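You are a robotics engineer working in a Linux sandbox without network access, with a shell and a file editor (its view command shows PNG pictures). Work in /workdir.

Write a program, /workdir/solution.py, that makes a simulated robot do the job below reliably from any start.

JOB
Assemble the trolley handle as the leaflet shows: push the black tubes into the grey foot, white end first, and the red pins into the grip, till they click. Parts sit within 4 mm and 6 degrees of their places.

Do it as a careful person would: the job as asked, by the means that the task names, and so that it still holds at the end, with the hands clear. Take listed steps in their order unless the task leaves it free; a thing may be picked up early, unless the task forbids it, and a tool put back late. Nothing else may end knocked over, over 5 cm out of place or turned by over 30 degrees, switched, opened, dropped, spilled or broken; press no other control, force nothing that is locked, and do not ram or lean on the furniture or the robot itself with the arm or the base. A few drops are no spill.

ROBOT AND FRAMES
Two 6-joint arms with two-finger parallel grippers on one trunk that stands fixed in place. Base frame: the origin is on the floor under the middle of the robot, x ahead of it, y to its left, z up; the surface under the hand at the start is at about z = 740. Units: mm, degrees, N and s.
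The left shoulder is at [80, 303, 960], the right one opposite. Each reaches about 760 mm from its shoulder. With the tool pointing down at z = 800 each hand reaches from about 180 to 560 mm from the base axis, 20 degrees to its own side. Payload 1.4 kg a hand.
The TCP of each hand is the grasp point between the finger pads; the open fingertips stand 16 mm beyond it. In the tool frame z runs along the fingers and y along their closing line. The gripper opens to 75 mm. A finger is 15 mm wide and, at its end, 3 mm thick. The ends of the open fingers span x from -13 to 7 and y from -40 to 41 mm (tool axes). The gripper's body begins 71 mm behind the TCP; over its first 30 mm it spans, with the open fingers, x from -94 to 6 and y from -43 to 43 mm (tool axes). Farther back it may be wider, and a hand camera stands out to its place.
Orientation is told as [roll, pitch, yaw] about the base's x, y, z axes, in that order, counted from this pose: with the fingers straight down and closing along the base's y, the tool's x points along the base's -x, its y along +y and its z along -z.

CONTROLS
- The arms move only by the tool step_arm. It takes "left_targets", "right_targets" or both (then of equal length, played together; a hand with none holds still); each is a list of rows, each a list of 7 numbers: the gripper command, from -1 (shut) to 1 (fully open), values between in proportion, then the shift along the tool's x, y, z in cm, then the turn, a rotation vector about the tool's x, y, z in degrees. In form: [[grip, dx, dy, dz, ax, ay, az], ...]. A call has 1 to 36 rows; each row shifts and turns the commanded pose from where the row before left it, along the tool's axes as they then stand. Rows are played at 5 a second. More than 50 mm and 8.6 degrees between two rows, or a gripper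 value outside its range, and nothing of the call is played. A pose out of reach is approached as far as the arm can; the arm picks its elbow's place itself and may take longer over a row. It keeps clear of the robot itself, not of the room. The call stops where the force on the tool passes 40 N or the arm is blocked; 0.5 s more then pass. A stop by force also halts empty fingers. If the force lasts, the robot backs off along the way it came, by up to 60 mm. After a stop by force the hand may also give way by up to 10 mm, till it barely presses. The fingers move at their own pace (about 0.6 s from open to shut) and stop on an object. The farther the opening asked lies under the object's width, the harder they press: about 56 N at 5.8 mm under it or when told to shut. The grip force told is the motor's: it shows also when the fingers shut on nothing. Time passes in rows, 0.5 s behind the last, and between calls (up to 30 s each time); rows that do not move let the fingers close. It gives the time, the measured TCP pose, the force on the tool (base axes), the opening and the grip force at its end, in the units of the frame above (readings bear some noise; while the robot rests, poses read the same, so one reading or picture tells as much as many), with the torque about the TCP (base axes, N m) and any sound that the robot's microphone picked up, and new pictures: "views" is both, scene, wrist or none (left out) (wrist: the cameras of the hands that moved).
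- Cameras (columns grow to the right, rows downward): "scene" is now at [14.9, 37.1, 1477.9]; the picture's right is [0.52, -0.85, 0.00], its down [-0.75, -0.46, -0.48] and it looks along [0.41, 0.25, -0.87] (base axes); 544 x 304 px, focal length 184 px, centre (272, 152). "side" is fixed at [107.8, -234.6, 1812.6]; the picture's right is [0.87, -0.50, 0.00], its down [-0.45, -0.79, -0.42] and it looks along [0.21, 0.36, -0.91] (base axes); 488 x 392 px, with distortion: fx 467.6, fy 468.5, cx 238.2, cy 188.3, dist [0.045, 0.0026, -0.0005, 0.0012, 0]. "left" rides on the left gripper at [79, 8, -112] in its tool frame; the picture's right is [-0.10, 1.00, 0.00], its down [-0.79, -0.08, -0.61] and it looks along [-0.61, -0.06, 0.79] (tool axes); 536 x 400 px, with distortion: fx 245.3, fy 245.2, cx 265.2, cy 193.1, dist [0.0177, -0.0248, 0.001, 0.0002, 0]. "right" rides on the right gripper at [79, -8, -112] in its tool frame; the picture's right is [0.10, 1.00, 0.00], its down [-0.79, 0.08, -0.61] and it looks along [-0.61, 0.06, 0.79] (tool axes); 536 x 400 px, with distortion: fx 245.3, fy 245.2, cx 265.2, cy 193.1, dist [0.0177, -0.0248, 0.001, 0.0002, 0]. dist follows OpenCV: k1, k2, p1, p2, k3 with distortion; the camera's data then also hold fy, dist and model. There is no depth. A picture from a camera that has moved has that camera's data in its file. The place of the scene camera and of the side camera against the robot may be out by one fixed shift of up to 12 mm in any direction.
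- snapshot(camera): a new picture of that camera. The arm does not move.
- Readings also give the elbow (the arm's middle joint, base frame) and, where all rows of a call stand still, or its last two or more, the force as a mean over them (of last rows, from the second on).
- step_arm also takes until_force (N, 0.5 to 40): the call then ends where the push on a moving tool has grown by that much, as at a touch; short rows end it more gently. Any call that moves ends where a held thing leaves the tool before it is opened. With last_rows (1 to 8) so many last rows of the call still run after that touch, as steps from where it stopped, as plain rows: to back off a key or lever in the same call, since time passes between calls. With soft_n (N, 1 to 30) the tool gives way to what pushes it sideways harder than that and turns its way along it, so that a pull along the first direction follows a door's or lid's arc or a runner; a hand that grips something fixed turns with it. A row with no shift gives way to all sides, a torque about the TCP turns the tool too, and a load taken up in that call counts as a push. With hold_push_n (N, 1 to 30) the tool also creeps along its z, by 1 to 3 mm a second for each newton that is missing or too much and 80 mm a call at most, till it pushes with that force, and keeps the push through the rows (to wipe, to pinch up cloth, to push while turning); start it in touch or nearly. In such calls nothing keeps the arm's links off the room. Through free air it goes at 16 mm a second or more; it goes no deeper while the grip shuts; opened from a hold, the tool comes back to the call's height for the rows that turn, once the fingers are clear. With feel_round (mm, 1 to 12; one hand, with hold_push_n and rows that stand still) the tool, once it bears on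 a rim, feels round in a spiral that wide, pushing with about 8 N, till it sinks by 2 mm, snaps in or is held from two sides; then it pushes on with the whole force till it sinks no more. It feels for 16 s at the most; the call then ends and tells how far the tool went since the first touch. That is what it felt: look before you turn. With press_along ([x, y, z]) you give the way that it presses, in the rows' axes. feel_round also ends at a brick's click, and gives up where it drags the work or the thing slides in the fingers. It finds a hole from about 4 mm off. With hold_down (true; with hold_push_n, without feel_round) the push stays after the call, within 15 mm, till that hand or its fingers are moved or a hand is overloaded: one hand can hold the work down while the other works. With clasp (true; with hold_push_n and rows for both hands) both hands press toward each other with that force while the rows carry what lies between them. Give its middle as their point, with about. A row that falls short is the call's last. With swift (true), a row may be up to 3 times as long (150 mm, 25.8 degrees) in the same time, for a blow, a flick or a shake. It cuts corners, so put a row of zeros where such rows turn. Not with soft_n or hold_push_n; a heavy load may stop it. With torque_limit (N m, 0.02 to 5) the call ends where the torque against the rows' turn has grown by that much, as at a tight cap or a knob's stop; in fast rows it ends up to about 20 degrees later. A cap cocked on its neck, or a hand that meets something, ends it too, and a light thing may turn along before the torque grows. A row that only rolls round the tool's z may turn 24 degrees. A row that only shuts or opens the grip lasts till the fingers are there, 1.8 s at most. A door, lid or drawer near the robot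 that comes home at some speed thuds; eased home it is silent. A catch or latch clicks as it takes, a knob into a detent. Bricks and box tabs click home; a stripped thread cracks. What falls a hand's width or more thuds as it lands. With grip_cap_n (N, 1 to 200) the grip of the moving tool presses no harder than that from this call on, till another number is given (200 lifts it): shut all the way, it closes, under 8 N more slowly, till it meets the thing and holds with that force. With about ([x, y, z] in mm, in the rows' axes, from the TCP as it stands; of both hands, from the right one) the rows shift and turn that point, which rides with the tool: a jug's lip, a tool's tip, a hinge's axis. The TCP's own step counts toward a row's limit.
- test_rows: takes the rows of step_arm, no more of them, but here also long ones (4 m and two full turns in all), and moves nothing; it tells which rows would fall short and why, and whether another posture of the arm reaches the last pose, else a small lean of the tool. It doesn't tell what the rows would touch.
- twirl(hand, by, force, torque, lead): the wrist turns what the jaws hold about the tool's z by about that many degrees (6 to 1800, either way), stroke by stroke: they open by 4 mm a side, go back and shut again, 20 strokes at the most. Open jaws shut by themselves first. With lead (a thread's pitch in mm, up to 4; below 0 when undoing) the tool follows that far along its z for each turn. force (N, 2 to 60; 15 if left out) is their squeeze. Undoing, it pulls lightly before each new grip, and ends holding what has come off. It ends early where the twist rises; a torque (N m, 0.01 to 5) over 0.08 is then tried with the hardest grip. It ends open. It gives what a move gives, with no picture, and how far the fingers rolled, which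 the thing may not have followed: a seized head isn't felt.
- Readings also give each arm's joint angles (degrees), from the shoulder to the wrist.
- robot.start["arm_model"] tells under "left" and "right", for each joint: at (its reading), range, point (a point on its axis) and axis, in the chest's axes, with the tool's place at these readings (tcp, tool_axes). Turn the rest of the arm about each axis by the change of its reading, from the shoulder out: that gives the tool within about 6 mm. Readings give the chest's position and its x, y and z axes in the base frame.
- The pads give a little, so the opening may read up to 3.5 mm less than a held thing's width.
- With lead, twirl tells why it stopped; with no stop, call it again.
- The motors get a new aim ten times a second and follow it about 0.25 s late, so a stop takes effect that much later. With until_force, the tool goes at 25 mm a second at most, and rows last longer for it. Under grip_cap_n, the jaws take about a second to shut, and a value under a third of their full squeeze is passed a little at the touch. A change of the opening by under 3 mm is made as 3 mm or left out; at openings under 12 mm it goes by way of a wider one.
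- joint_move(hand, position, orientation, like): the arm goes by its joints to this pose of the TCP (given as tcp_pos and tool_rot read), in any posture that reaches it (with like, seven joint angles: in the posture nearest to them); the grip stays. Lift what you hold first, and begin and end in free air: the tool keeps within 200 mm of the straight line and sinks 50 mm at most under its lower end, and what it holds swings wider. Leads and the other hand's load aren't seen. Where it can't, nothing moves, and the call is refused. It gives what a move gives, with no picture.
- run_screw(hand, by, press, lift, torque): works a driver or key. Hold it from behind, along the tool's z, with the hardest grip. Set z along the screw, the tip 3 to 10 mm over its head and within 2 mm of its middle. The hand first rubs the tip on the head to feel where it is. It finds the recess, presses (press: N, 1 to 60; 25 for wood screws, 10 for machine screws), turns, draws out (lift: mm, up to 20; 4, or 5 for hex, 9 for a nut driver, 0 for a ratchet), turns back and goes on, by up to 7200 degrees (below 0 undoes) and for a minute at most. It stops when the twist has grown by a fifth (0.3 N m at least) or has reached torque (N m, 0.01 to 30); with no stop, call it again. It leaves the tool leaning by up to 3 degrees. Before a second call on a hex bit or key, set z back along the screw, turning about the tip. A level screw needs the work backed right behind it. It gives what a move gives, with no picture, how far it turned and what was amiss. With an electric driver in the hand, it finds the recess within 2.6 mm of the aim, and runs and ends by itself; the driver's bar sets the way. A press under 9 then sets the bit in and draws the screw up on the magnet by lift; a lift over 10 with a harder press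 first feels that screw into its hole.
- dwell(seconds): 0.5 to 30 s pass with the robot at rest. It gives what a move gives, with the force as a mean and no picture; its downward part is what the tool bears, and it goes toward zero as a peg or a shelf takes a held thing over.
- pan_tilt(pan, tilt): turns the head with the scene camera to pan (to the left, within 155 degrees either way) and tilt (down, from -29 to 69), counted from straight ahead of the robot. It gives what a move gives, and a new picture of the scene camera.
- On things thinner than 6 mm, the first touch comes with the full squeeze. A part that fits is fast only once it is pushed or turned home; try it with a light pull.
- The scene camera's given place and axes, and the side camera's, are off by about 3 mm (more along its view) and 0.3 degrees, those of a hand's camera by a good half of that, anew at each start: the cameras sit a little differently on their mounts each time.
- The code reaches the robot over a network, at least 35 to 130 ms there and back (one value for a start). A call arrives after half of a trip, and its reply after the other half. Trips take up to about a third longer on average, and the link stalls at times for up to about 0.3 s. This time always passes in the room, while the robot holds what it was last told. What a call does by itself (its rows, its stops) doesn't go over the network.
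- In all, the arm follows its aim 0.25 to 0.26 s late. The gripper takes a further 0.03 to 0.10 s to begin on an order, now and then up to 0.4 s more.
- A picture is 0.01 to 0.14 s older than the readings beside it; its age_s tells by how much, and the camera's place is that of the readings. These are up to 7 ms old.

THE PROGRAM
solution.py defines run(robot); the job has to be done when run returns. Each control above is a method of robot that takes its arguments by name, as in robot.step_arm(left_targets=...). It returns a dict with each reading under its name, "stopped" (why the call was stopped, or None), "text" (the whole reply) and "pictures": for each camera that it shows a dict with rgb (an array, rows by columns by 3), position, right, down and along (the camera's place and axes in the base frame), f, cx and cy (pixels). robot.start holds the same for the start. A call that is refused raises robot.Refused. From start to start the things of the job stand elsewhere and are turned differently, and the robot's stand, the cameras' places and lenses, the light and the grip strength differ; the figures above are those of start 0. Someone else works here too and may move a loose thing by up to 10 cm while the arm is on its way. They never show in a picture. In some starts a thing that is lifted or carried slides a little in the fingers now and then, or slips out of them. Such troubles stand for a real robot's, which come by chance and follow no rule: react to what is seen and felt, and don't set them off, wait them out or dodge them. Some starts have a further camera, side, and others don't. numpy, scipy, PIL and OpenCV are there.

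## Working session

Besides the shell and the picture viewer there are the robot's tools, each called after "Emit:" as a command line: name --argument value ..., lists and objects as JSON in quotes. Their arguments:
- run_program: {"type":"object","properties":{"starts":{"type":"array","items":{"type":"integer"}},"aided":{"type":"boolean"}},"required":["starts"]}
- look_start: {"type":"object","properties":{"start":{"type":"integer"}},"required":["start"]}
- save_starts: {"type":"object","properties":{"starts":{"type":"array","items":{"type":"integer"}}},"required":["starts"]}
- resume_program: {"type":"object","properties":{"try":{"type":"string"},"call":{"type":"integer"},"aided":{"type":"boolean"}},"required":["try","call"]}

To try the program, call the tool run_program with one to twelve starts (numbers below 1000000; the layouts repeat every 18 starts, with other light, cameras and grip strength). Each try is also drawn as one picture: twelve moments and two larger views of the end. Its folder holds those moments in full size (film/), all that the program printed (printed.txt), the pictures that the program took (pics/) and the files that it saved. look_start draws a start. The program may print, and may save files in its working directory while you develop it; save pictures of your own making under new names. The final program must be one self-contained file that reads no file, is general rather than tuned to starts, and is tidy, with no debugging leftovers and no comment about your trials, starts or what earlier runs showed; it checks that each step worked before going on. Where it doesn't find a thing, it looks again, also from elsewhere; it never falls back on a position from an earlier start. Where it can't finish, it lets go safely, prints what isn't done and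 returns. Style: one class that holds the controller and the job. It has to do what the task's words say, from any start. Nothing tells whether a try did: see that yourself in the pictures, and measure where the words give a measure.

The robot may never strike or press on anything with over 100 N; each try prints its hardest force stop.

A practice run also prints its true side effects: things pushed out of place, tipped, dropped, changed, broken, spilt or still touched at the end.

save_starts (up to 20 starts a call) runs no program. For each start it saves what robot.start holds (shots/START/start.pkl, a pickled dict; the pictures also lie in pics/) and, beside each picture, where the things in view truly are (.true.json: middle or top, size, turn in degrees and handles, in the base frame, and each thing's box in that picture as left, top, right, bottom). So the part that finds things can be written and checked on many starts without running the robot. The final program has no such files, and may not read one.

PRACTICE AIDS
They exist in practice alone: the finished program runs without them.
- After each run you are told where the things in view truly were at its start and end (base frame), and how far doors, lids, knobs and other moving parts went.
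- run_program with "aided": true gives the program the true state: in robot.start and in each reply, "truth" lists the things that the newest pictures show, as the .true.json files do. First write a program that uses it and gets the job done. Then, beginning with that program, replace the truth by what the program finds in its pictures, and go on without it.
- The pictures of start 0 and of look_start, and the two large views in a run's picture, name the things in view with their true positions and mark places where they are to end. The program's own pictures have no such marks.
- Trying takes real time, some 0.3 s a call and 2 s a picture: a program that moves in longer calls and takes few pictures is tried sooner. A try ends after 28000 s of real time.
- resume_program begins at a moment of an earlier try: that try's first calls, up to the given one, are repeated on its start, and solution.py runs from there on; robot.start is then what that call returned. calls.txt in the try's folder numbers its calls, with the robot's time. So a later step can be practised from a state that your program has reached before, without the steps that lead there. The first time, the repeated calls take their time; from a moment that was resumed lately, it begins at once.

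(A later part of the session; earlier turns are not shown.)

```bash
cd /workdir && cat src/a_geo.py src/b_shapes.py
```

```text
"""Two-handed assembly of the trolley handle.

Lengths are in mm, angles in degrees, forces in N. Poses are 4 x 4 transforms; a twist is a shift and a rotation vector.
"""
from bisect import insort
from itertools import islice, product
from types import SimpleNamespace as NS

import cv2
import numpy as np
from scipy.spatial import ConvexHull
from scipy.spatial.transform import Rotation

TABLE = 740.0
HANDS = ('left', 'right')
SIDE = {'left': 1.0, 'right': -1.0}
OTHER = {'left': 'right', 'right': 'left'}
DOWN = np.diag([-1.0, 1.0, -1.0, 1.0])


# ---------------------------------------------------------------- geometry

def shift(x=0.0, y=0.0, z=0.0):
    T = np.eye(4)
    T[:3, 3] = x, y, z
    return T


def turn(axis, degrees):
    c, s = np.cos(np.radians(degrees)), np.sin(np.radians(degrees))
    i, j = {'x': (1, 2), 'y': (2, 0), 'z': (0, 1)}[axis]
    T = np.eye(4)
    T[i, i] = T[j, j] = c
    T[i, j], T[j, i] = -s, s
    return T


def inv(T):
    out = np.eye(4)
    out[:3, :3] = T[:3, :3].T
    out[:3, 3] = -T[:3, :3].T @ T[:3, 3]
    return out


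def apply(T, points):
    return np.asarray(points, float) @ T[:3, :3].T + T[:3, 3]


def from_twist(v):
    T = shift(*v[:3])
    T[:3, :3] = cv2.Rodrigues(np.radians(np.asarray(v[3:], float)))[0]
    return T


def to_twist(T):
    return np.r_[T[:3, 3], np.degrees(Rotation.from_matrix(T[:3, :3]).as_rotvec())]


def adjoint(T):
    """Carries a twist of the frame at T over to the frame that T is given in."""
    A = np.zeros((6, 6))
    A[:3, :3] = A[3:, 3:] = T[:3, :3]
    A[:3, 3:] = np.radians(np.cross(T[:3, 3], T[:3, :3].T).T)
    return A


def flat(x, y, z, yaw):
    return shift(x, y, z) @ turn('z', yaw)


def yaw_of(T):
    return np.degrees(np.arctan2(-T[0, 1], T[1, 1]))


def wrap(angle, period=360.0):
    return (angle + period / 2) % period - period / 2


def pointing(x, y, z, yaw=0.0, tilt=0.0):
    """A tool pose with the fingers down, turned by yaw and then tipped forward by tilt."""
    return flat(x, y, z, yaw) @ turn('y', -tilt) @ DOWN


# ---------------------------------------------------------------- arms

JOINT_LOW = np.array([-100.0, -60.0, 22.0, -83.0, 8.0, -112.0])
JOINT_HIGH = np.array([100.0, 112.0, 169.0, 83.0, 172.0, 112.0])
JOINT_SPRING = np.radians([80.0, 80.0, 80.0, 10.0, 10.0, 10.0])
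LINK_MASSES = ((1, (0, 0, 130), 1.3), (2, (-55, 0, 120), 1.0), (3, (0, 0, 40), 0.45), (4, (0, 0, 0), 0.35), (5, (0, 0, 70), 0.7))


def arm_base(hand):
    return shift(60, 300 * SIDE[hand], 959.65)


def joint_frames(hand, q):
    """Frames behind each of the six joints, then that of the TCP."""
    s = SIDE[hand]
    steps = (arm_base(hand) @ turn('z', -s * q[0]), shift(20.1, 0, 0) @ turn('y', q[1]),
             shift(0, 0, 264) @ turn('y', q[2]), shift(-60, 0, 244.9) @ turn('y', q[3]),
             shift(0, 0, 73.6) @ turn('x', -s * (q[4] - 90)), turn('z', -s * q[5]), shift(44.05, 0, 166.5))
    frames = [steps[0]]
    for step in steps[1:]:
        frames.append(frames[-1] @ step)
    return frames


def forward(hand, q):
    return joint_frames(hand, q)[-1]


def jacobian(hand, frames):
    """Base-frame shift of the TCP and turn of the tool for one radian of each joint."""
    s = SIDE[hand]
    axes = np.array([f[:3, k] * g for f, k, g in zip(frames, (2, 1, 1, 1, 0, 2), (-s, 1, 1, 1, -s, -s))])
    levers = frames[-1][:3, 3] - np.array([f[:3, 3] for f in frames[:6]])
    return np.vstack([np.cross(axes, levers).T, axes.T])


def wrench(T, point, force):
    """A force at a point, as force and torque about the origin of T."""
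    return np.r_[force, np.cross(point - T[:3, 3], force)]


def own_weight(hand, frames):
    """What the arm's weight puts on each joint, in N m."""
    J = jacobian(hand, frames)
    return sum(wrench(frames[-1], apply(frames[k], middle), (0, 0, -9.81 * mass)) @ J * (np.arange(6) <= k)
               for k, middle, mass in LINK_MASSES) / 1000


def inverse(hand, T):
    """Joint angles for one or many TCP poses; where a pose is too far off, the elbow comes out straight."""
    s = SIDE[hand]
    x, y, z = np.moveaxis(T[..., :3, 3] - T[..., :3, :3] @ (44.05, 0, 166.5) - arm_base(hand)[:3, 3], -1, 0)
    swing = np.arctan2(y, x)
    outward = np.cos(swing) * T[..., 0, 2] + np.sin(swing) * T[..., 1, 2]
    side = [np.cos(swing) * T[..., 1, k] - np.sin(swing) * T[..., 0, k] for k in range(3)]
    pitch, lean, roll = np.arctan2(outward, T[..., 2, 2]) % (2 * np.pi), -np.arcsin(np.clip(side[2], -1, 1)), np.arctan2(side[0], side[1])
    r, z = np.hypot(x, y) - 20.1 - 73.6 * np.sin(pitch), z - 73.6 * np.cos(pitch)
    fore, crook = np.hypot(60, 244.9), np.arctan2(60, 244.9)
    bend = np.arccos(np.clip((r * r + z * z - 264 ** 2 - fore ** 2) / (2 * 264 * fore), -1, 1))
    upper = np.arctan2(r, z) - np.arctan2(fore * np.sin(bend), 264 + fore * np.cos(bend))
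    return np.degrees(np.stack([-s * swing, upper, bend + crook, pitch - upper - bend - crook, np.pi / 2 - s * lean, -s * roll], -1))


def spare_of(q):
    """The degrees left to the nearest joint limit (negative: out of reach)."""
    return np.minimum(q - JOINT_LOW, JOINT_HIGH - q).min(-1)


def ready_pose(hand, z):
    return pointing(360, 280 * SIDE[hand], z, 0, 10)


def glide(hand, A, B, pace=28.0):
    """Tool poses from A to B that start and end gently, at about `pace` mm a row, with the wrist turning the way it can."""
    ends = []
    for T in (A, B):
        angles = Rotation.from_matrix((T @ DOWN)[:3, :3]).as_euler('ZYX', degrees=True)
        swing = -SIDE[hand] * inverse(hand, T)[0]
        ends.append(np.r_[T[:3, 3], swing + wrap(angles[0] - swing), angles[1:]])
    change = ends[1] - ends[0]
    count = int(max(np.linalg.norm(change[:3]), 5.6 * np.linalg.norm(change[3:])) / pace) + 2
    shares = (1 - np.cos(np.pi * np.arange(1, count + 1) / count)) / 2
    return [flat(*v[:4]) @ turn('y', v[4]) @ turn('x', v[5]) @ DOWN for v in ends[0] + shares[:, None] * change]


def read_pose(reply, hand):
    T = shift(*reply[hand + '_tcp_pos'])
    T[:3, :3] = Rotation.from_euler('xyz', reply[hand + '_tool_rot'], degrees=True).as_matrix()
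    return T @ DOWN


# ---------------------------------------------------------------- shapes
# A part's frame has its origin in the part's middle, x across the handle, y toward the foot's closed back and z up.
# A pin's y runs from its head to its tip.

SOCKET = 65.0


def block(xs, ys, zs):
    return np.array([(x, y, z) for x in xs for y in ys for z in zs], float)


def sleeve(x, outer, bore):
    """Four walls round a rectangular bore along y; outer and bore list (y, half width, half height)."""
    rings = list(outer) + list(bore)
    walls = [[(x + s * a, y, e * b) for y, a, b in rings for s in (-1, 1)] for e in (-1, 1)]
    walls += [[(x + e * a, y, s * b) for y, a, b in rings for s in (-1, 1)] for e in (-1, 1)]
    return [np.array(w, float) for w in walls]


def turned(*rings):
    """A round solid along y; rings list (y, radius)."""
    a = np.arange(24) * np.pi / 12
    return np.vstack([np.c_[r * np.cos(a), np.full(24, y), r * np.sin(a)] for y, r in rings])


def rounded(half, y0, y1, height, r):
    ways = [(np.cos(a) * np.cos(e), np.sin(a) * np.cos(e), np.sin(e)) for a in np.radians([0, 30, 60, 90]) for e in np.radians([0, 30, 60])]
    corner = np.array(ways + [(0, 0, 1)]) * r + (half - r, (y1 - y0) / 2 - r, height - r)
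    return np.vstack([corner * signs for signs in block((-1, 1), (-1, 1), (-1, 1))]) + (0, (y0 + y1) / 2, 0)


def web(y0, y1, height):
    half, wall = SOCKET - 16.8, 2.0
    solids = [block((-half, half), ys, zs) for ys, zs in
              (((y0, y0 + wall), (-height, height)), ((y1 - wall, y1), (-height, height)), ((y0 + wall, y1 - wall), (-1, 1)))]
    return solids + [block((x - wall / 2, x + wall / 2), (y0 + wall, y1 - wall), (-height, height)) for x in (-24, 0, 24)]


def hole_rim(x, y, z, radius):
    a = np.arange(17) * np.pi / 8
    points = np.c_[x + radius * np.cos(a), y + radius * np.sin(a), np.full(17, z)]
    return [(p, q, (0, 0, 1)) for p, q in zip(points, points[1:])]


def prism(outline, height):
    return np.vstack([np.c_[outline, np.full(len(outline), z)] for z in (TABLE, TABLE + height)])


def skin(solids, pitch):
    """Points spread over the faces of convex solids."""
    points = []
    for solid in solids:
        for a, b, c in solid[ConvexHull(solid).simplices]:
            n = int(np.linalg.norm([b - a, c - a, c - b], axis=1).max() / pitch) + 1
            points += [a + (b - a) * i / n + (c - a) * j / n for i in range(n + 1) for j in range(n + 1 - i)]
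    points = np.array(points)
    return np.vstack([points[np.unique(np.round(points / pitch), axis=0, return_index=True)[1]], *solids])


def faces_of(solids, margins=0.0):
    """The planes that bound some convex solids, and where each solid's planes begin in that list."""
    planes = [np.unique(np.round(ConvexHull(s).equations, 6), axis=0) - (0, 0, 0, margin)
              for s, margin in zip(solids, np.broadcast_to(margins, len(solids)))]
    return NS(planes=np.vstack(planes).astype(np.float32), starts=np.cumsum([0] + [len(p) for p in planes[:-1]]), solids=solids)


def distance_to(body, points):
    """Roughly how far each point lies outside the nearest solid (negative: inside)."""
    d = np.asarray(points, np.float32) @ body.planes[:, :3].T + body.planes[:, 3]
    return np.maximum.reduceat(d, body.starts, 1).min(1)


def ray_hits(body, eye, points, reach, grow=0.0):
    """Whether the line from the eye toward each point meets a solid within `reach` times the way to the point."""
    normals = body.planes[:, :3]
    gap = (grow - normals @ eye - body.planes[:, 3]).astype(np.float32)
    rate = (points - eye).astype(np.float32) @ normals.T
    t = gap / np.where(np.abs(rate) < 1e-6, 1e-6, rate)
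    enter = np.maximum.reduceat(np.where(rate <= -1e-6, t, 0), body.starts, 1)
    leave = np.minimum.reduceat(np.where(rate <= -1e-6, np.inf, t), body.starts, 1)
    return ((enter < leave) & (enter < np.reshape(reach, (-1, 1)))).any(1)


def make_shape(solids, marks=(), boxes=(), rest=0.0, colour='dark', pitch=2.5):
    """Points along every true edge of a union of convex solids, with the faces that meet there.

    marks are lines drawn on faces, boxes the footprint as (x0, x1, y0, y1), rest the height of the middle over the table.
    """
    edges = [(np.array(a, float), np.array(b, float), n, n, 1) for a, b, n in marks]
    for points in solids:
        hull = ConvexHull(points)
        for i, near in enumerate(hull.neighbors):
            for j in near[near > i]:
                n, m = hull.equations[i, :3], hull.equations[j, :3]
                if n @ m < 0.9995:
                    a, b = np.intersect1d(hull.simplices[i], hull.simplices[j])
                    edges.append((points[a], points[b], n, m, 0))
    rows = []
    for a, b, n, m, drawn in edges:
        length = np.linalg.norm(b - a)
        count = int(np.ceil(length / pitch))
        rows += [np.r_[a + (b - a) * (i + 0.5) / count, (b - a) / length, n, m, length / count, drawn] for i in range(count)]
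    rows = np.array(rows)
    body = faces_of(solids)
    point, along, n, drawn = rows[:, :3], rows[:, 3:6], rows[:, 6:9], rows[:, 13] > 0
    around = (np.arange(24) + 0.5) * np.pi / 12
    filled = sum(distance_to(body, point + 0.2 * (np.cos(a) * n + np.sin(a) * np.cross(along, n))) < 0 for a in around)
    smooth = ((n * rows[:, 9:12]).sum(1) > 0.8) & ~drawn
    keep = drawn | (filled < 21) & ((filled != 12) | smooth)
    bulk = [block(b[:2], b[2:], (-rest, rest)) for b in boxes] if boxes and colour != 'red' else solids
    return NS(point=point[keep], along=along[keep], faces=rows[keep, 6:12].reshape(-1, 2, 3), length=rows[keep, 12], drawn=drawn[keep],
              smooth=smooth[keep], hollow=(filled > 12)[keep] & ~drawn[keep], body=body, bulk=faces_of(bulk),
              skin=skin(bulk, 10), boxes=boxes, rest=rest, colour=colour)


def part_shapes():
    foot = [rounded(88, 9.5, 20, 13, 2.3)] + web(-14.3, 9.5, 12)
    bezel = web(-15, 10.5, 11)
    arc = np.radians(np.arange(0, 91, 15))
    corners = [(s * (65.4 + 15 * np.cos(a)), -24 - 15 * np.sin(a), z) for s in (-1, 1) for a in arc for z in (-13, 13)]
    grip = [np.vstack([corners, block((-80.4, 80.4), [-9.2], (-13, 13))])]
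    for x in (-SOCKET, SOCKET):
        foot += sleeve(x, [(-20, 16.8, 13), (9.5, 16.8, 13)], [(-20, 15.3, 11.4), (-17, 13.3, 9.3), (9.5, 13.3, 9.3)])
        bezel += sleeve(x, [(-5.6, 16.8, 13), (15, 16.8, 13)], [(15, 15.3, 11.4), (12, 13.3, 9.3), (-5.6, 13.3, 9.3)])
        bezel += sleeve(x, [(-5.6, 18.8, 13), (-15, 18.8, 13)], [(-15, 12.8, 8.8), (-12, 10.8, 6.85), (-5.6, 10.8, 6.85)])
        grip += sleeve(x, [(-9.2, 15.4, 13), (39, 15.4, 13)], [(39, 12.8, 8.8), (36, 10.8, 6.85), (-9.2, 10.8, 6.85)])
    outer = sleeve(0, [(-115, 13, 9), (105, 13, 9)], [(-115, 11.5, 7.5), (105, 11.5, 7.5)])
    outer.append(np.vstack([block((-13, 13), (105, 111), (-9, 9)), block((-11.5, 11.5), [115], (-7.5, 7.5))]))
    seam = [((-13, 105, 9), (13, 105, 9), (0, 0, 1))] + [((13 * s, 105, -9), (13 * s, 105, 9), (s, 0, 0)) for s in (-1, 1)]
    inner = sleeve(0, [(-135, 10.5, 6.5), (135, 10.5, 6.5)], [(-135, 9.3, 5.3), (135, 9.3, 5.3)])
    pin = [turned((-15.5, 7.5), (-6, 7.5)), turned((-6, 3), (12.5, 3), (15.5, 1.7))]
    return dict(
        foot=make_shape(foot, (), [(-88, 88, 9.5, 20), (-81.8, 81.8, -14.3, 9.5), (-81.8, -48.2, -20, -14.3), (48.2, 81.8, -20, -14.3)], 13),
        bezel=make_shape(bezel, (), [(-83, 83, -15, 10.5), (-81.8, -48.2, 10.5, 15), (48.2, 81.8, 10.5, 15)], 13),
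        grip=make_shape(grip, hole_rim(-SOCKET, 24.5, 13, 3.6) + hole_rim(SOCKET, 24.5, 13, 3.6),
                        [(-79, 79, -39, -9.2), (-80.4, -49.6, -25, 39), (49.6, 80.4, -25, 39)], 13),
        outer=make_shape(outer, seam, [(-13, 13, -115, 115)], 9),
        inner=make_shape(inner, hole_rim(0, -120.5, 6.5, 3.6) + hole_rim(0, 120.5, 6.5, 3.6), [(-10.5, 10.5, -135, 135)], 6.5, 'silver'),
        pin=make_shape(pin, (), [(-7.5, 7.5, -15.5, -6), (-3, 3, -6, 15)], 7.5, 'red', 1.2),
        block=make_shape([block((-48, 48), (-22, 22), (-10, 10))], (), [(-48, 48, -22, 22)], 10, 'wood'))


def finger_solids(width):
    solids = []
    for s in (-1, 1):
        cuts = [block((6, far), (s * width / 2, s * (width / 2 + thick)), [z])
                for z, far, thick in ((16, -6, 3), (-9, -24, 9), (-48, -60, 25), (-56, -92, 26), (-69, -92, 26))]
        solids += [np.vstack(cuts[0:2]), np.vstack(cuts[1:3]), np.vstack(cuts[2:5])]
    return solids


PALM = [block((-94, 5), (-46, 46), (-101, -62)), block((-75, -13), (-31, 31), (-205, -101))]
UPPER_ARM = [(1, block((-32, 32), (-42, 42), (-35, 295))), (2, block((-98, 40), (-48, 48), (-40, 70)))]
LOWER_ARM = [(2, block((-95, -25), (-38, 38), (0, 280))), (3, block((-36, 36), (-42, 42), (-36, 108))),
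             (6, block((62, 96), (-22, 22), (-140, -100))), (6, block((-15, 80), (-16, 16), (-150, -122)))]
BASE_PLATE = block((-300, 152), (-375, 375), (895, 922))


def arm_solids(hand, q):
    """Upper arm, forearm, wrist and hand camera in the base frame."""
    frames = joint_frames(hand, q)
    return [apply(frames[k], solid) for k, solid in UPPER_ARM + LOWER_ARM]
```

```bash
cd /workdir && cat src/c_vision.py src/d_state.py
```

```text
# ---------------------------------------------------------------- pictures

GAMMA = 2.2
CELL = 2.5
GRID = np.stack(np.meshgrid(np.arange(40, 900, CELL), np.arange(-760, 760, CELL), indexing='ij'), -1)


def cell_of(points):
    cells = np.round((np.asarray(points)[..., :2] - GRID[0, 0]) / CELL).astype(int)
    return np.clip(cells[..., 0], 0, GRID.shape[0] - 1), np.clip(cells[..., 1], 0, GRID.shape[1] - 1)


def outline_of(cells):
    """The convex outline, in mm, of grid cells as OpenCV lists them."""
    return GRID[tuple(cv2.approxPolyDP(cv2.convexHull(cells), 0.8, True)[:, 0, ::-1].T)]


def ramp(value, start, end):
    return np.clip((value - start) / (end - start), 0, 1).astype(np.float32)


def make_view(picture):
    pose = shift(*picture['position'])
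    u, _, v = np.linalg.svd(np.c_[picture['right'], picture['down'], picture['along']])
    pose[:3, :3] = u @ v
    rgb = picture['rgb'].astype(np.float32)
    return NS(rgb=rgb, pose=pose, size=np.array(rgb.shape[1::-1]), maps={}, dist=np.asarray(picture.get('dist', np.zeros(5)), float),
              focal=np.array([picture['f'], picture.get('fy', picture['f'])]), centre=np.array([picture['cx'], picture['cy']]) - 0.5)


def read_colours(view, bare):
    """Sort the pixels by colour, against the mat's as it shows where the table is expected to be bare."""
    soft = cv2.GaussianBlur(view.rgb, (0, 0), 0.6)
    logs = np.log(soft + 8)
    blue, red, light = logs[..., 2] - logs[..., 0], logs[..., 0] - logs[..., 1], logs.mean(2)
    lit = light > np.log(45)
    sample = bare & lit if (bare & lit).sum() > 500 else lit
    sample = sample & (blue >= np.percentile(blue[sample], 40))
    blue, light = blue - np.median(blue[sample]), light - np.median(light[sample])
    grey = (blue < -0.15) & (light > -1.2)
    depth = np.clip(-np.median(blue[grey]), 0.25, 0.6) if grey.sum() > 500 else 0.35
    red = red - (np.median(red[grey]) if grey.sum() > 500 else 0)
    plain = ((np.abs(blue) < 0.2 * depth) & (np.abs(light) < 0.45)).astype(np.float32)
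    near = cv2.blur(np.dstack([light * plain, plain]), (41, 41))
    view.light = light - near[..., 0] / (near[..., 1] + 0.05)
    view.warmth = -blue / depth
    view.mat = ramp(np.maximum(1.6 * view.warmth, 0) + 1.25 * np.abs(view.light), 0.9, 0.45)
    view.red = ramp(red, 0.08, 0.4) * ramp(view.warmth * depth - red, depth + 0.15, depth)
    view.shades = np.dstack([view.rgb.mean(2), 0.7 * (soft[..., 2] - soft[..., 0]), view.rgb[..., 0] - view.rgb[..., 1]]).astype(np.float32)


def project(view, points):
    """Pixels of points given in the camera's frame."""
    z = np.maximum(points[..., 2], 1.0)
    x, y = points[..., 0] / z, points[..., 1] / z
    r2 = np.minimum(x * x + y * y, 2.6)
    k1, k2, p1, p2, k3 = view.dist
    radial = 1 + r2 * (k1 + r2 * (k2 + r2 * k3))
    bent = np.stack([x * radial + 2 * p1 * x * y + p2 * (r2 + 2 * x * x), y * radial + p1 * (r2 + 2 * y * y) + 2 * p2 * x * y], -1)
    return bent * view.focal + view.centre


def paint(view, solids, T, canvas=None):
    """Fill the outlines of convex solids whose frame stands at T in the camera's."""
    if canvas is None:
        canvas = np.zeros(view.rgb.shape[:2], np.uint8)
    for solid in solids:
        p = apply(T, solid)
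        ahead, behind = p[p[:, 2] > 8], p[p[:, 2] <= 8]
        if len(ahead) and len(behind):
            a, b = np.repeat(ahead, len(behind), 0), np.tile(behind, (len(ahead), 1))
            ahead = np.vstack([ahead, a + (b - a) * ((a[:, 2] - 8) / (a[:, 2] - b[:, 2]))[:, None]])
        if len(ahead):
            cv2.fillConvexPoly(canvas, cv2.convexHull(np.clip(project(view, ahead) * 8, -1e5, 1e5).astype(np.int32)), 1, shift=3)
    return canvas


def grown(mask, radius):
    return cv2.dilate(mask.astype(np.uint8), cv2.getStructuringElement(cv2.MORPH_ELLIPSE, (2 * radius + 1, 2 * radius + 1)))


def lookup(image, pixels):
    out = cv2.remap(image, pixels.reshape(len(pixels), -1, 2).astype(np.float32), None, cv2.INTER_LINEAR, borderValue=0)
    return out.reshape(pixels.shape[:-1] + image.shape[2:])


def pixel_rates(view, T, points):
    """How the points' pixels move with a twist of their frame."""
    p = apply(T, points)
    lens = np.zeros((len(p), 2, 3))
    lens[:, 0, 0], lens[:, 1, 1] = view.focal[0] / p[:, 2], view.focal[1] / p[:, 2]
    lens[:, :, 2] = -view.focal * p[:, :2] / p[:, 2:] ** 2
    by_shift = lens @ T[:3, :3]
    return np.concatenate([by_shift, np.radians(np.cross(points[:, None], by_shift))], 2)


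def visible_edges(view, shape, T, others=()):
    """The edge points that the camera sees of a shape at T; others lists (solids, pose, margin) of what may hide them."""
    eye = inv(T)[:3, 3]
    sight = eye - shape.point
    distance = np.linalg.norm(sight, axis=1)
    facing = np.einsum('nk,njk->nj', sight / distance[:, None], shape.faces)
    rim = (facing[:, 0] * facing[:, 1] < 0) & ~shape.hollow
    p = apply(T, shape.point)
    pixel = project(view, p)
    ok = np.where(shape.smooth, rim, facing.max(1) > np.where(shape.drawn, 0.25, 0.02))
    ok &= (p[:, 2] > 25) & (pixel > 5).all(1) & (pixel < view.size - 6).all(1)
    if shape.colour == 'silver':
        ok &= shape.point[:, 2] > shape.rest - 0.1
    i = np.flatnonzero(ok)
    for body, pose, margin in others:
        if len(i):
            back = inv(pose)
            i = i[~ray_hits(body, back[:3, 3], apply(back, p[i]), 1 - 1 / distance[i], margin)]
    if len(i):
        i = i[~ray_hits(shape.body, eye, shape.point[i], 1 - 0.6 / distance[i], -0.1)]
    tangent = (project(view, apply(T, shape.point[i] + 0.2 * shape.along[i])) - pixel[i]) / 0.2
    span = np.linalg.norm(tangent, axis=1)
    i, tangent, span = i[span > 0.05], tangent[span > 0.05], span[span > 0.05]
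    if len(i) < 6:
        return None
    tangent /= span[:, None]
    normal = np.c_[-tangent[:, 1], tangent[:, 0]]
    across = (np.c_[normal / view.focal, np.zeros(len(i))] * p[i, 2:]) @ T[:3, :3]
    outline = shape.body if shape.colour != 'silver' else faces_of([block(shape.boxes[0][:2], shape.boxes[0][2:], (shape.rest - 0.1, shape.rest))])
    solid = [ray_hits(outline, eye, shape.point[i] + s * 1.2 * across, 9.0) for s in (1, -1)]
    normal[solid[0] & ~solid[1]] *= -1
    return NS(index=i, point=shape.point[i], pixel=pixel[i], normal=normal, tangent=tangent, border=solid[0] != solid[1], length=span * shape.length[i])


def ground_of(view, shape):
    """How much each pixel looks like the ground that this shape stands out from."""
    return 1 - view.red if shape.colour == 'red' else view.mat


def edge_map(view, shape, blur):
    """Per pixel the slope of the ground and the doubled direction of any edge, both about 1 on a clean edge."""
    key = (shape.colour == 'red', blur)
    if key not in view.maps:
        ground = ground_of(view, shape)
        dx, dy = (cv2.Sobel(view.shades[..., :2], cv2.CV_32F, a, b) / 8 for a, b in ((1, 0), (0, 1)))
        power = (dx * dx + dy * dy).sum(2) + 20
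        layers = [cv2.Sobel(ground, cv2.CV_32F, a, b) / 8 for a, b in ((1, 0), (0, 1))]
        layers += [(dx * dx - dy * dy).sum(2) / power / 3, (2 * dx * dy).sum(2) / power / 3]
        view.maps[key] = cv2.GaussianBlur(np.dstack(layers), (0, 0), blur) * np.float32(2.5 * np.hypot(blur, 1))
    return view.maps[key]


def search_pose(view, shape, T, edges, spread):
    """The twist, within a covariance, that lays these edges best on the picture's: sampling from coarse to fine."""
    rng = np.random.default_rng(0)
    weight = edges.length * np.where(edges.border, 1, 0.4)
    k = rng.choice(len(weight), 240, p=weight / weight.sum())
    point, normal = edges.point[k], edges.normal[k]
    wanted = np.c_[normal * edges.border[k, None], 0.5 * (normal[:, 0] ** 2 - normal[:, 1] ** 2), normal.prod(1)].astype(np.float32)
    rates = pixel_rates(view, T, point)
    across = np.einsum('nk,nkj->nj', normal, rates)
    width = np.sqrt(np.einsum('ni,ij,nj->n', across, spread, across).mean())
    whiten = np.linalg.inv(np.linalg.cholesky(spread))
    best, cloud, count = np.zeros((1, 6)), spread, 2500 if width > 4 else 500
    for blur in [b for b in (6.0, 4.0, 2.5) if b < width / 1.5][:3] + [1.5, 1.0, 1.0]:
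        twists = np.vstack([best, best[rng.integers(len(best), size=count)] + rng.multivariate_normal(np.zeros(6), cloud, count)])
        moved = point + twists[:, None, :3] + np.cross(np.radians(twists[:, None, 3:]), point)
        pixels = project(view, apply(T, moved).astype(np.float32))
        score = np.einsum('mnk,nk->m', lookup(edge_map(view, shape, blur), pixels), wanted) / len(k) - 0.004 * ((twists @ whiten.T) ** 2).sum(1)
        order = np.argsort(-score)
        best, count = twists[order[:6]], 500
        cloud = 0.5 * np.cov(twists[order[:25]].T) + 0.001 * spread
    return best[0]


def match_edges(view, shape, edges, reach, crowded):
    """For each edge point the offset to the picture's nearest edge along its normal, and a weight."""
    steps = np.arange(-reach - 2.5, reach + 2.6, 0.5)
    line = edges.pixel[:, None] + steps[None, :, None] * edges.normal[:, None]
    shades = sum(lookup(view.shades, line + t * edges.tangent[:, None]) for t in (-1.2, 0, 1.2)) / 3
    slope = (shades[:, 7:-3] - shades[:, 3:-7]) / 2
    linear = (np.maximum(shades[..., 0], 1) / 128) ** GAMMA * 64 / GAMMA
    strength, sharp = np.hypot(slope[..., 0], slope[..., 1]), np.hypot(linear[:, 7:-3] - linear[:, 3:-7], 0.5 * slope[..., 1])
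    if shape.colour == 'red':
        strength = sharp = np.maximum(-slope[..., 2], 0) * edges.border[:, None]
    steps = steps[5:-5]
    peak = np.zeros(sharp.shape, bool)
    peak[:, 1:-1] = (sharp[:, 1:-1] >= sharp[:, :-2]) & (sharp[:, 1:-1] > sharp[:, 2:])
    trust = peak * (strength > 2) * strength ** 2 / (strength ** 2 + 25)
    rows, k = np.arange(len(trust)), np.clip((trust * np.exp(-(steps / reach) ** 2)).argmax(1), 1, len(steps) - 2)
    a, b, c = (sharp[rows, k + j] for j in (-1, 0, 1))
    offset = np.clip(steps[k] + 0.25 * (a - c) / np.minimum(a - 2 * b + c, -1e-6), -reach, reach)
    gaps = edges.pixel[:, None] - edges.pixel[None]
    aside, ahead = (np.abs(np.einsum('ijk,ik->ij', gaps, way)) for way in (edges.normal, edges.tangent))
    twin = ((aside > 0.3) & (aside < 2.2) & (ahead < edges.length / 2 + 0.5) & (np.abs(edges.normal @ edges.normal.T) > 0.9)).any(1)
    weight = trust[rows, k] * edges.length * np.where(twin, 0.3 * edges.border, 1) * np.where(crowded, 0.5, 1)
    return offset, weight


def fit_pose(view, shape, T, spread, others, clutter):
    """Refine a shape's pose on the picture's edges. Gives the twist, its information, and how well the outline agrees."""
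    twist, prior = np.zeros(6), np.linalg.inv(spread)
    edges = visible_edges(view, shape, T, others)
    if edges is None:
        return None
    across = np.einsum('nk,nkj->nj', edges.normal, pixel_rates(view, T, edges.point))
    if np.einsum('ni,ij,nj->n', across, spread, across).max() > 1:
        twist = search_pose(view, shape, T, edges, spread)
    for reach in (3.0, 2.0, 1.5):
        now = T @ from_twist(twist)
        edges = visible_edges(view, shape, now, others)
        if edges is None:
            return None
        outside = edges.pixel + 3 * edges.normal
        crowded = lookup(clutter, outside) > 0
        offset, weight = match_edges(view, shape, edges, reach, crowded)
        across = np.einsum('nk,nkj->nj', edges.normal, pixel_rates(view, now, edges.point))
        step = np.zeros(6)
        for _ in range(3):
            w = weight / (1 + ((offset - across @ step) / (0.3 * reach)) ** 2) ** 2
            information = across.T @ (across * w[:, None])
            pull = across.T @ (w * offset) + information @ twist
            step = np.linalg.solve(information + prior, pull) - twist
        twist = twist + step
    clear = edges.border & (~crowded | (shape.colour == 'red'))
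    ground = ground_of(view, shape)
    contrast = lookup(ground, outside) - lookup(ground, edges.pixel - 2 * edges.normal)
    met = (weight > 0) & (np.abs(offset - across @ step) < 1)
    seen = edges.length[clear].sum()
    return NS(twist=twist, information=information, pull=pull, seen=seen, length=edges.length.sum(),
              agreement=(edges.length * (met | (contrast > 0.5)))[clear].sum() / max(seen, 1e-6),
              support=(edges.length * met).sum() / edges.length.sum())


def top_view(view, camera, image, height):
    """A picture as it falls on the level plane at some height over the table."""
    points = apply(inv(camera), np.dstack([GRID, np.full(GRID.shape[:2], TABLE + height)]))
    return lookup(image.astype(np.float32), np.where(points[..., 2:] > 20, project(view, points), -9))


def footprint(shape, T, canvas, origin=GRID[0, 0], value=1):
    for box in shape.boxes:
        corners = (apply(T, block(box[:2], box[2:], [0]))[:, :2] - origin) / CELL
        cv2.fillConvexPoly(canvas, cv2.convexHull(np.round(corners[:, ::-1] * 16).astype(np.int32)), value, shift=4)
    return canvas


def stencil(shape, yaw, ring):
    """Weights of the cells inside a footprint and of those in a band round it."""
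    half = int((np.abs(shape.boxes).max() * 1.15 + ring) / CELL) + 2
    cells = np.stack(np.meshgrid(*[np.arange(-half, half + 1) * CELL] * 2, indexing='ij'), -1) @ turn('z', yaw)[:2, :2]
    gap = np.min([np.maximum(np.maximum(b[0] - cells[..., 0], cells[..., 0] - b[1]), np.maximum(b[2] - cells[..., 1], cells[..., 1] - b[3]))
                  for b in shape.boxes], 0)
    inside, band = ramp(gap, 0.5, -2.0), ramp(gap, 0, 2.5) * ramp(gap, ring + 1, ring - 1)
    return inside / inside.sum(), band / band.sum()


def find_shape(view, camera, shape, usable):
    """Where on the table a shape's outline fits the picture best: a list of (score, pose)."""
    wood = ramp(view.warmth, 1.4, 1.9) * (1 - view.red)
    neutral = (1 - view.mat) * (1 - view.red) * (1 - wood)
    solid = {'dark': neutral * np.maximum(ramp(view.light, 0.1, -0.15), 0.3), 'silver': neutral * ramp(view.light, -0.3, 0),
             'red': view.red, 'wood': wood}[shape.colour]
    heights = {'silver': [2 * shape.rest], 'red': [shape.rest]}.get(shape.colour, [0, 2 * shape.rest])
    known = np.min([top_view(view, camera, usable, h) for h in heights], 0)
    filled = np.min([top_view(view, camera, solid, h) for h in heights], 0) * known
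    rows, columns = np.nonzero(cv2.blur(filled, (3, 3)) > 0.3)
    if not len(rows):
        return []
    window = np.s_[max(rows.min() - 20, 0):rows.max() + 20, max(columns.min() - 20, 0):columns.max() + 20]
    around = filled if shape.colour != 'red' else np.maximum(filled, cv2.blur(top_view(view, camera, 1 - view.mat, 0), (25, 25)) * known - 0.25)
    evidence, bare = (filled + 0.3 * (1 - known))[window], (around + 0.15 * (1 - known))[window]
    ring = 4 if shape.colour == 'red' else 8

    def scores(yaw):
        inside, band = stencil(shape, yaw, ring)
        return cv2.filter2D(evidence, -1, inside, borderType=cv2.BORDER_CONSTANT) - cv2.filter2D(bare, -1, band, borderType=cv2.BORDER_CONSTANT)

    mirrored = len(shape.boxes) == 1
    yaws = np.arange(-90, 90, 2.5) if mirrored else np.arange(-180, 180, 15.0 if shape.colour == 'red' else 4.0)
    best, best_yaw = np.full(evidence.shape, -9, np.float32), np.zeros(evidence.shape)
    for yaw in yaws:
        score = scores(yaw)
        best_yaw[score > best] = yaw
        best = np.maximum(best, score)
    found = []
    for _ in range(5):
        cell = np.unravel_index(best.argmax(), best.shape)
        T = flat(*GRID[window][cell], TABLE + shape.rest, best_yaw[cell])
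        found.append((float(best[cell]), T))
        best[grown(footprint(shape, T, np.zeros(best.shape, np.uint8), GRID[window][0, 0]), 6) > 0] = -9
    return found


# ---------------------------------------------------------------- the controller and the job

PARTS = ('foot', 'outer 1', 'outer 2', 'bezel', 'inner 1', 'inner 2', 'grip', 'pin 1', 'pin 2')
THINGS = PARTS + ('block',)
JOINT_FRICTION = np.array([0.2, 0.58, 0.2, 0.15, 0.32, 0.25])
JOINT_SAG = np.array([0.0, -0.35, 0.6, 0.0, 0.0, 0.0])
JOINT_GIVE = np.array([0.05, 0.06, 0.06, 0.6, 0.5, 0.5])
JOINT_PLAY = np.array([0.06, 0.06, 0.06, 0.12, 0.12, 0.12])
FREE = 1e3
HOVER = 60.0
WEIGHT = 0.7
HOLD_DOWN = 10.0

# Where a part can be gripped: x, y, the jaws' turn in the part's frame, and the width between the pads.
PLACES = dict(foot=[(x, 2.85, 0, 34.3) for x in (0, -15, 15, -30, 30)],
              bezel=[(x, -2.25, 0, 25.5) for x in (0, -15, 15, -30, 30)],
              grip=[(x, -24.1, 0, 29.8) for x in (0, -15, 15, -30, 30)] + [(x, 10, 90, 30.8) for x in (-SOCKET, SOCKET)],
              outer=[(0, y, 90, 26) for y in range(-90, 91, 30)],
              inner=[(0, y, 90, 21) for y in range(-120, 121, 30)])


# For each kind of part: the y of its seat in the foot's frame, and how far it slides from the first touch to there.
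SEATS = dict(outer=(-105.0, 30.0), bezel=(-214.4, 20.6), inner=(-135.0, 229.4), grip=(-280.0, 29.0))


class Trouble(Exception):
    """A step did not come out as planned."""


def kind_of(name):
    return name.split()[0]


class Assembler:
    """Keeps one estimate of both arms' errors and of every part's pose, and builds the handle with it."""

    def __init__(self, robot):
        self.robot = robot
        self.reply = robot.start
        self.shapes = part_shapes()
        self.frames, self.P = {}, np.zeros((0, 0))
        self.command = {hand: read_pose(robot.start, hand) for hand in HANDS}
        self.grip = dict.fromkeys(HANDS, 1.0)
        self.views = {}
        self.mat = self.table = np.zeros(GRID.shape[:2], np.uint8)
        self.fixtures, self.site, self.clicks = None, None, 0
        self.finger_skin = skin(finger_solids(0.1), 6)
        self.arm_skin = [(k, skin([solid], 22)) for k, solid in LOWER_ARM + [(6, solid) for solid in PALM]]
        for hand in HANDS:
            self.add_frame(hand + ' base', None, arm_base(hand) @ from_twist([7, 0, -1, 0, -0.9, 0]), [11, 7, 4, 0.3, 0.4, 0.3])
            arm = self.add_frame(hand, hand + ' base', np.eye(4), np.r_[0.5, 0.5, 0.5, 3, 2, 3, 0.5 * JOINT_GIVE, JOINT_PLAY])
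            arm.errors, arm.q = np.r_[JOINT_SAG, JOINT_GIVE, np.zeros(6)], inverse(hand, self.command[hand])
            arm.aim, arm.heading, arm.bias, arm.burden = arm.q, np.zeros(6), np.zeros(6), None
            self.add_frame(hand + ' eye', hand, None, [1.5, 1.5, 1.5, 0.25, 0.25, 0.25])
        for name in THINGS:
            thing = self.add_frame(name, None, None, np.zeros(6))
            thing.shape, thing.seen, thing.missed, thing.facing = self.shapes[kind_of(name)], -1.0, -1.0, 0.0
        self.take(robot.start)

    # ---- the estimate: a tree of frames with one covariance over all their errors

    def add_frame(self, name, parent, T, sigma):
        size, count = len(self.P), len(sigma)
        self.P = np.pad(self.P, (0, count))
        self.P[size:, size:] = np.diag(np.square(sigma))
        self.frames[name] = NS(parent=parent, T=T, slot=np.arange(size, size + count), rates=np.eye(6))
        return self.frames[name]

    def pose(self, name, within=None):
        T = np.eye(4)
        while name:
            T, name = self.frames[name].T @ T, self.frames[name].parent
        return inv(self.pose(within)) @ T if within else T

    def rates(self, name, within=None):
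        """How the frame's own twist, as seen from another frame, depends on all errors."""
        J, T, link = np.zeros((6, len(self.P))), np.eye(4), name
        while link:
            frame = self.frames[link]
            J[:, frame.slot] = adjoint(inv(T)) @ frame.rates
            T, link = frame.T @ T, frame.parent
        return J - adjoint(self.pose(within, name)) @ self.rates(within) if within else J

    def spread(self, name, within=None):
        J = self.rates(name, within)
        return J @ self.P @ J.T

    def fuse(self, J, information, pull):
        gain = self.P @ J.T @ np.linalg.inv(np.eye(len(J)) + information @ J @ self.P @ J.T)
        step = gain @ pull
        self.P = self.P - gain @ information @ J @ self.P
        self.P = (self.P + self.P.T) / 2
        for name, frame in self.frames.items():
            if name in HANDS:
                frame.errors = frame.errors + step[frame.slot]
                self.pose_arm(name)
            elif frame.T is not None:
                frame.T = frame.T @ from_twist(step[frame.slot])

    def constrain(self, name, within, T, sigma):
        information = np.diag(1 / np.square(sigma, dtype=float))
        self.fuse(self.rates(name, within), information, information @ to_twist(inv(self.pose(name, within)) @ T))

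    def loosen(self, name, sigma):
        slot = self.frames[name].slot
        self.P[slot, slot] += np.square(sigma)

    def attach(self, name, parent):
        """Let a thing ride with another frame from now on."""
        frame, change = self.frames[name], np.eye(len(self.P))
        change[frame.slot] = self.rates(name, parent)
        frame.T, frame.parent = self.pose(name, parent), parent
        self.P = change @ self.P @ change.T

    def put(self, name, parent, T, sigma):
        """Forget where a thing was and set it anew."""
        frame = self.frames[name]
        frame.T, frame.parent = T, parent
        self.P[frame.slot] = self.P[:, frame.slot] = 0
        self.loosen(name, sigma)

    def lay(self, name, T, shift_sigma, turn_sigma):
        shape = self.frames[name].shape
        give = (0.3, 2.5, 0.1) if shape.colour == 'red' else (0.15, 0.1, 0.2)
        self.put(name, None, flat(T[0, 3], T[1, 3], TABLE + shape.rest, yaw_of(T)), [shift_sigma, shift_sigma, *give, turn_sigma])

    def pose_arm(self, hand):
        arm = self.frames[hand]
        offset, give, play = arm.errors.reshape(3, 6)
        arm.true_q = arm.q + offset + give * arm.load + play
        frames = joint_frames(hand, arm.true_q)
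        J, back = jacobian(hand, frames), frames[-1][:3, :3].T
        J = np.vstack([np.radians(back @ J[:3]), back @ J[3:]])
        arm.T, arm.rates = inv(arm_base(hand)) @ frames[-1], np.hstack([J, J * arm.load, J])

    def take(self, reply):
        """Bring the estimate up to a reply of the robot."""
        self.reply = reply
        for hand in HANDS:
            arm, read = self.frames[hand], read_pose(reply, hand)
            q = inverse(hand, read)
            kept = np.exp(-np.linalg.norm(q - arm.q) / 20)
            play = arm.slot[12:]
            arm.errors[12:] *= kept
            self.P[play] *= kept
            self.P[:, play] *= kept
            self.P[play, play] += (1 - kept ** 2) * JOINT_PLAY ** 2
            arm.q, arm.lead, arm.width = q, inverse(hand, self.command[hand]) - q, reply[hand + '_gripper_width']
            arm.load = own_weight(hand, joint_frames(hand, q)) - JOINT_SPRING * (arm.lead - np.clip(arm.lead, -JOINT_FRICTION - 0.2, JOINT_FRICTION + 0.2))
            self.pose_arm(hand)
            if self.frames[hand + ' eye'].T is None and hand in reply['pictures']:
                self.frames[hand + ' eye'].T = inv(read) @ make_view(reply['pictures'][hand]).pose

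    def known(self):
        return [name for name in THINGS if self.frames[name].T is not None]

    def root(self, name):
        while self.frames[name].parent in THINGS:
            name = self.frames[name].parent
        return name

    def members(self, name):
        return [other for other in self.known() if self.root(other) == self.root(name)]

    def holder(self, name):
        return self.frames[self.root(name)].parent

    def loose(self, name):
        return self.frames[name].T is None or self.frames[name].parent is None and len(self.members(name)) == 1
```

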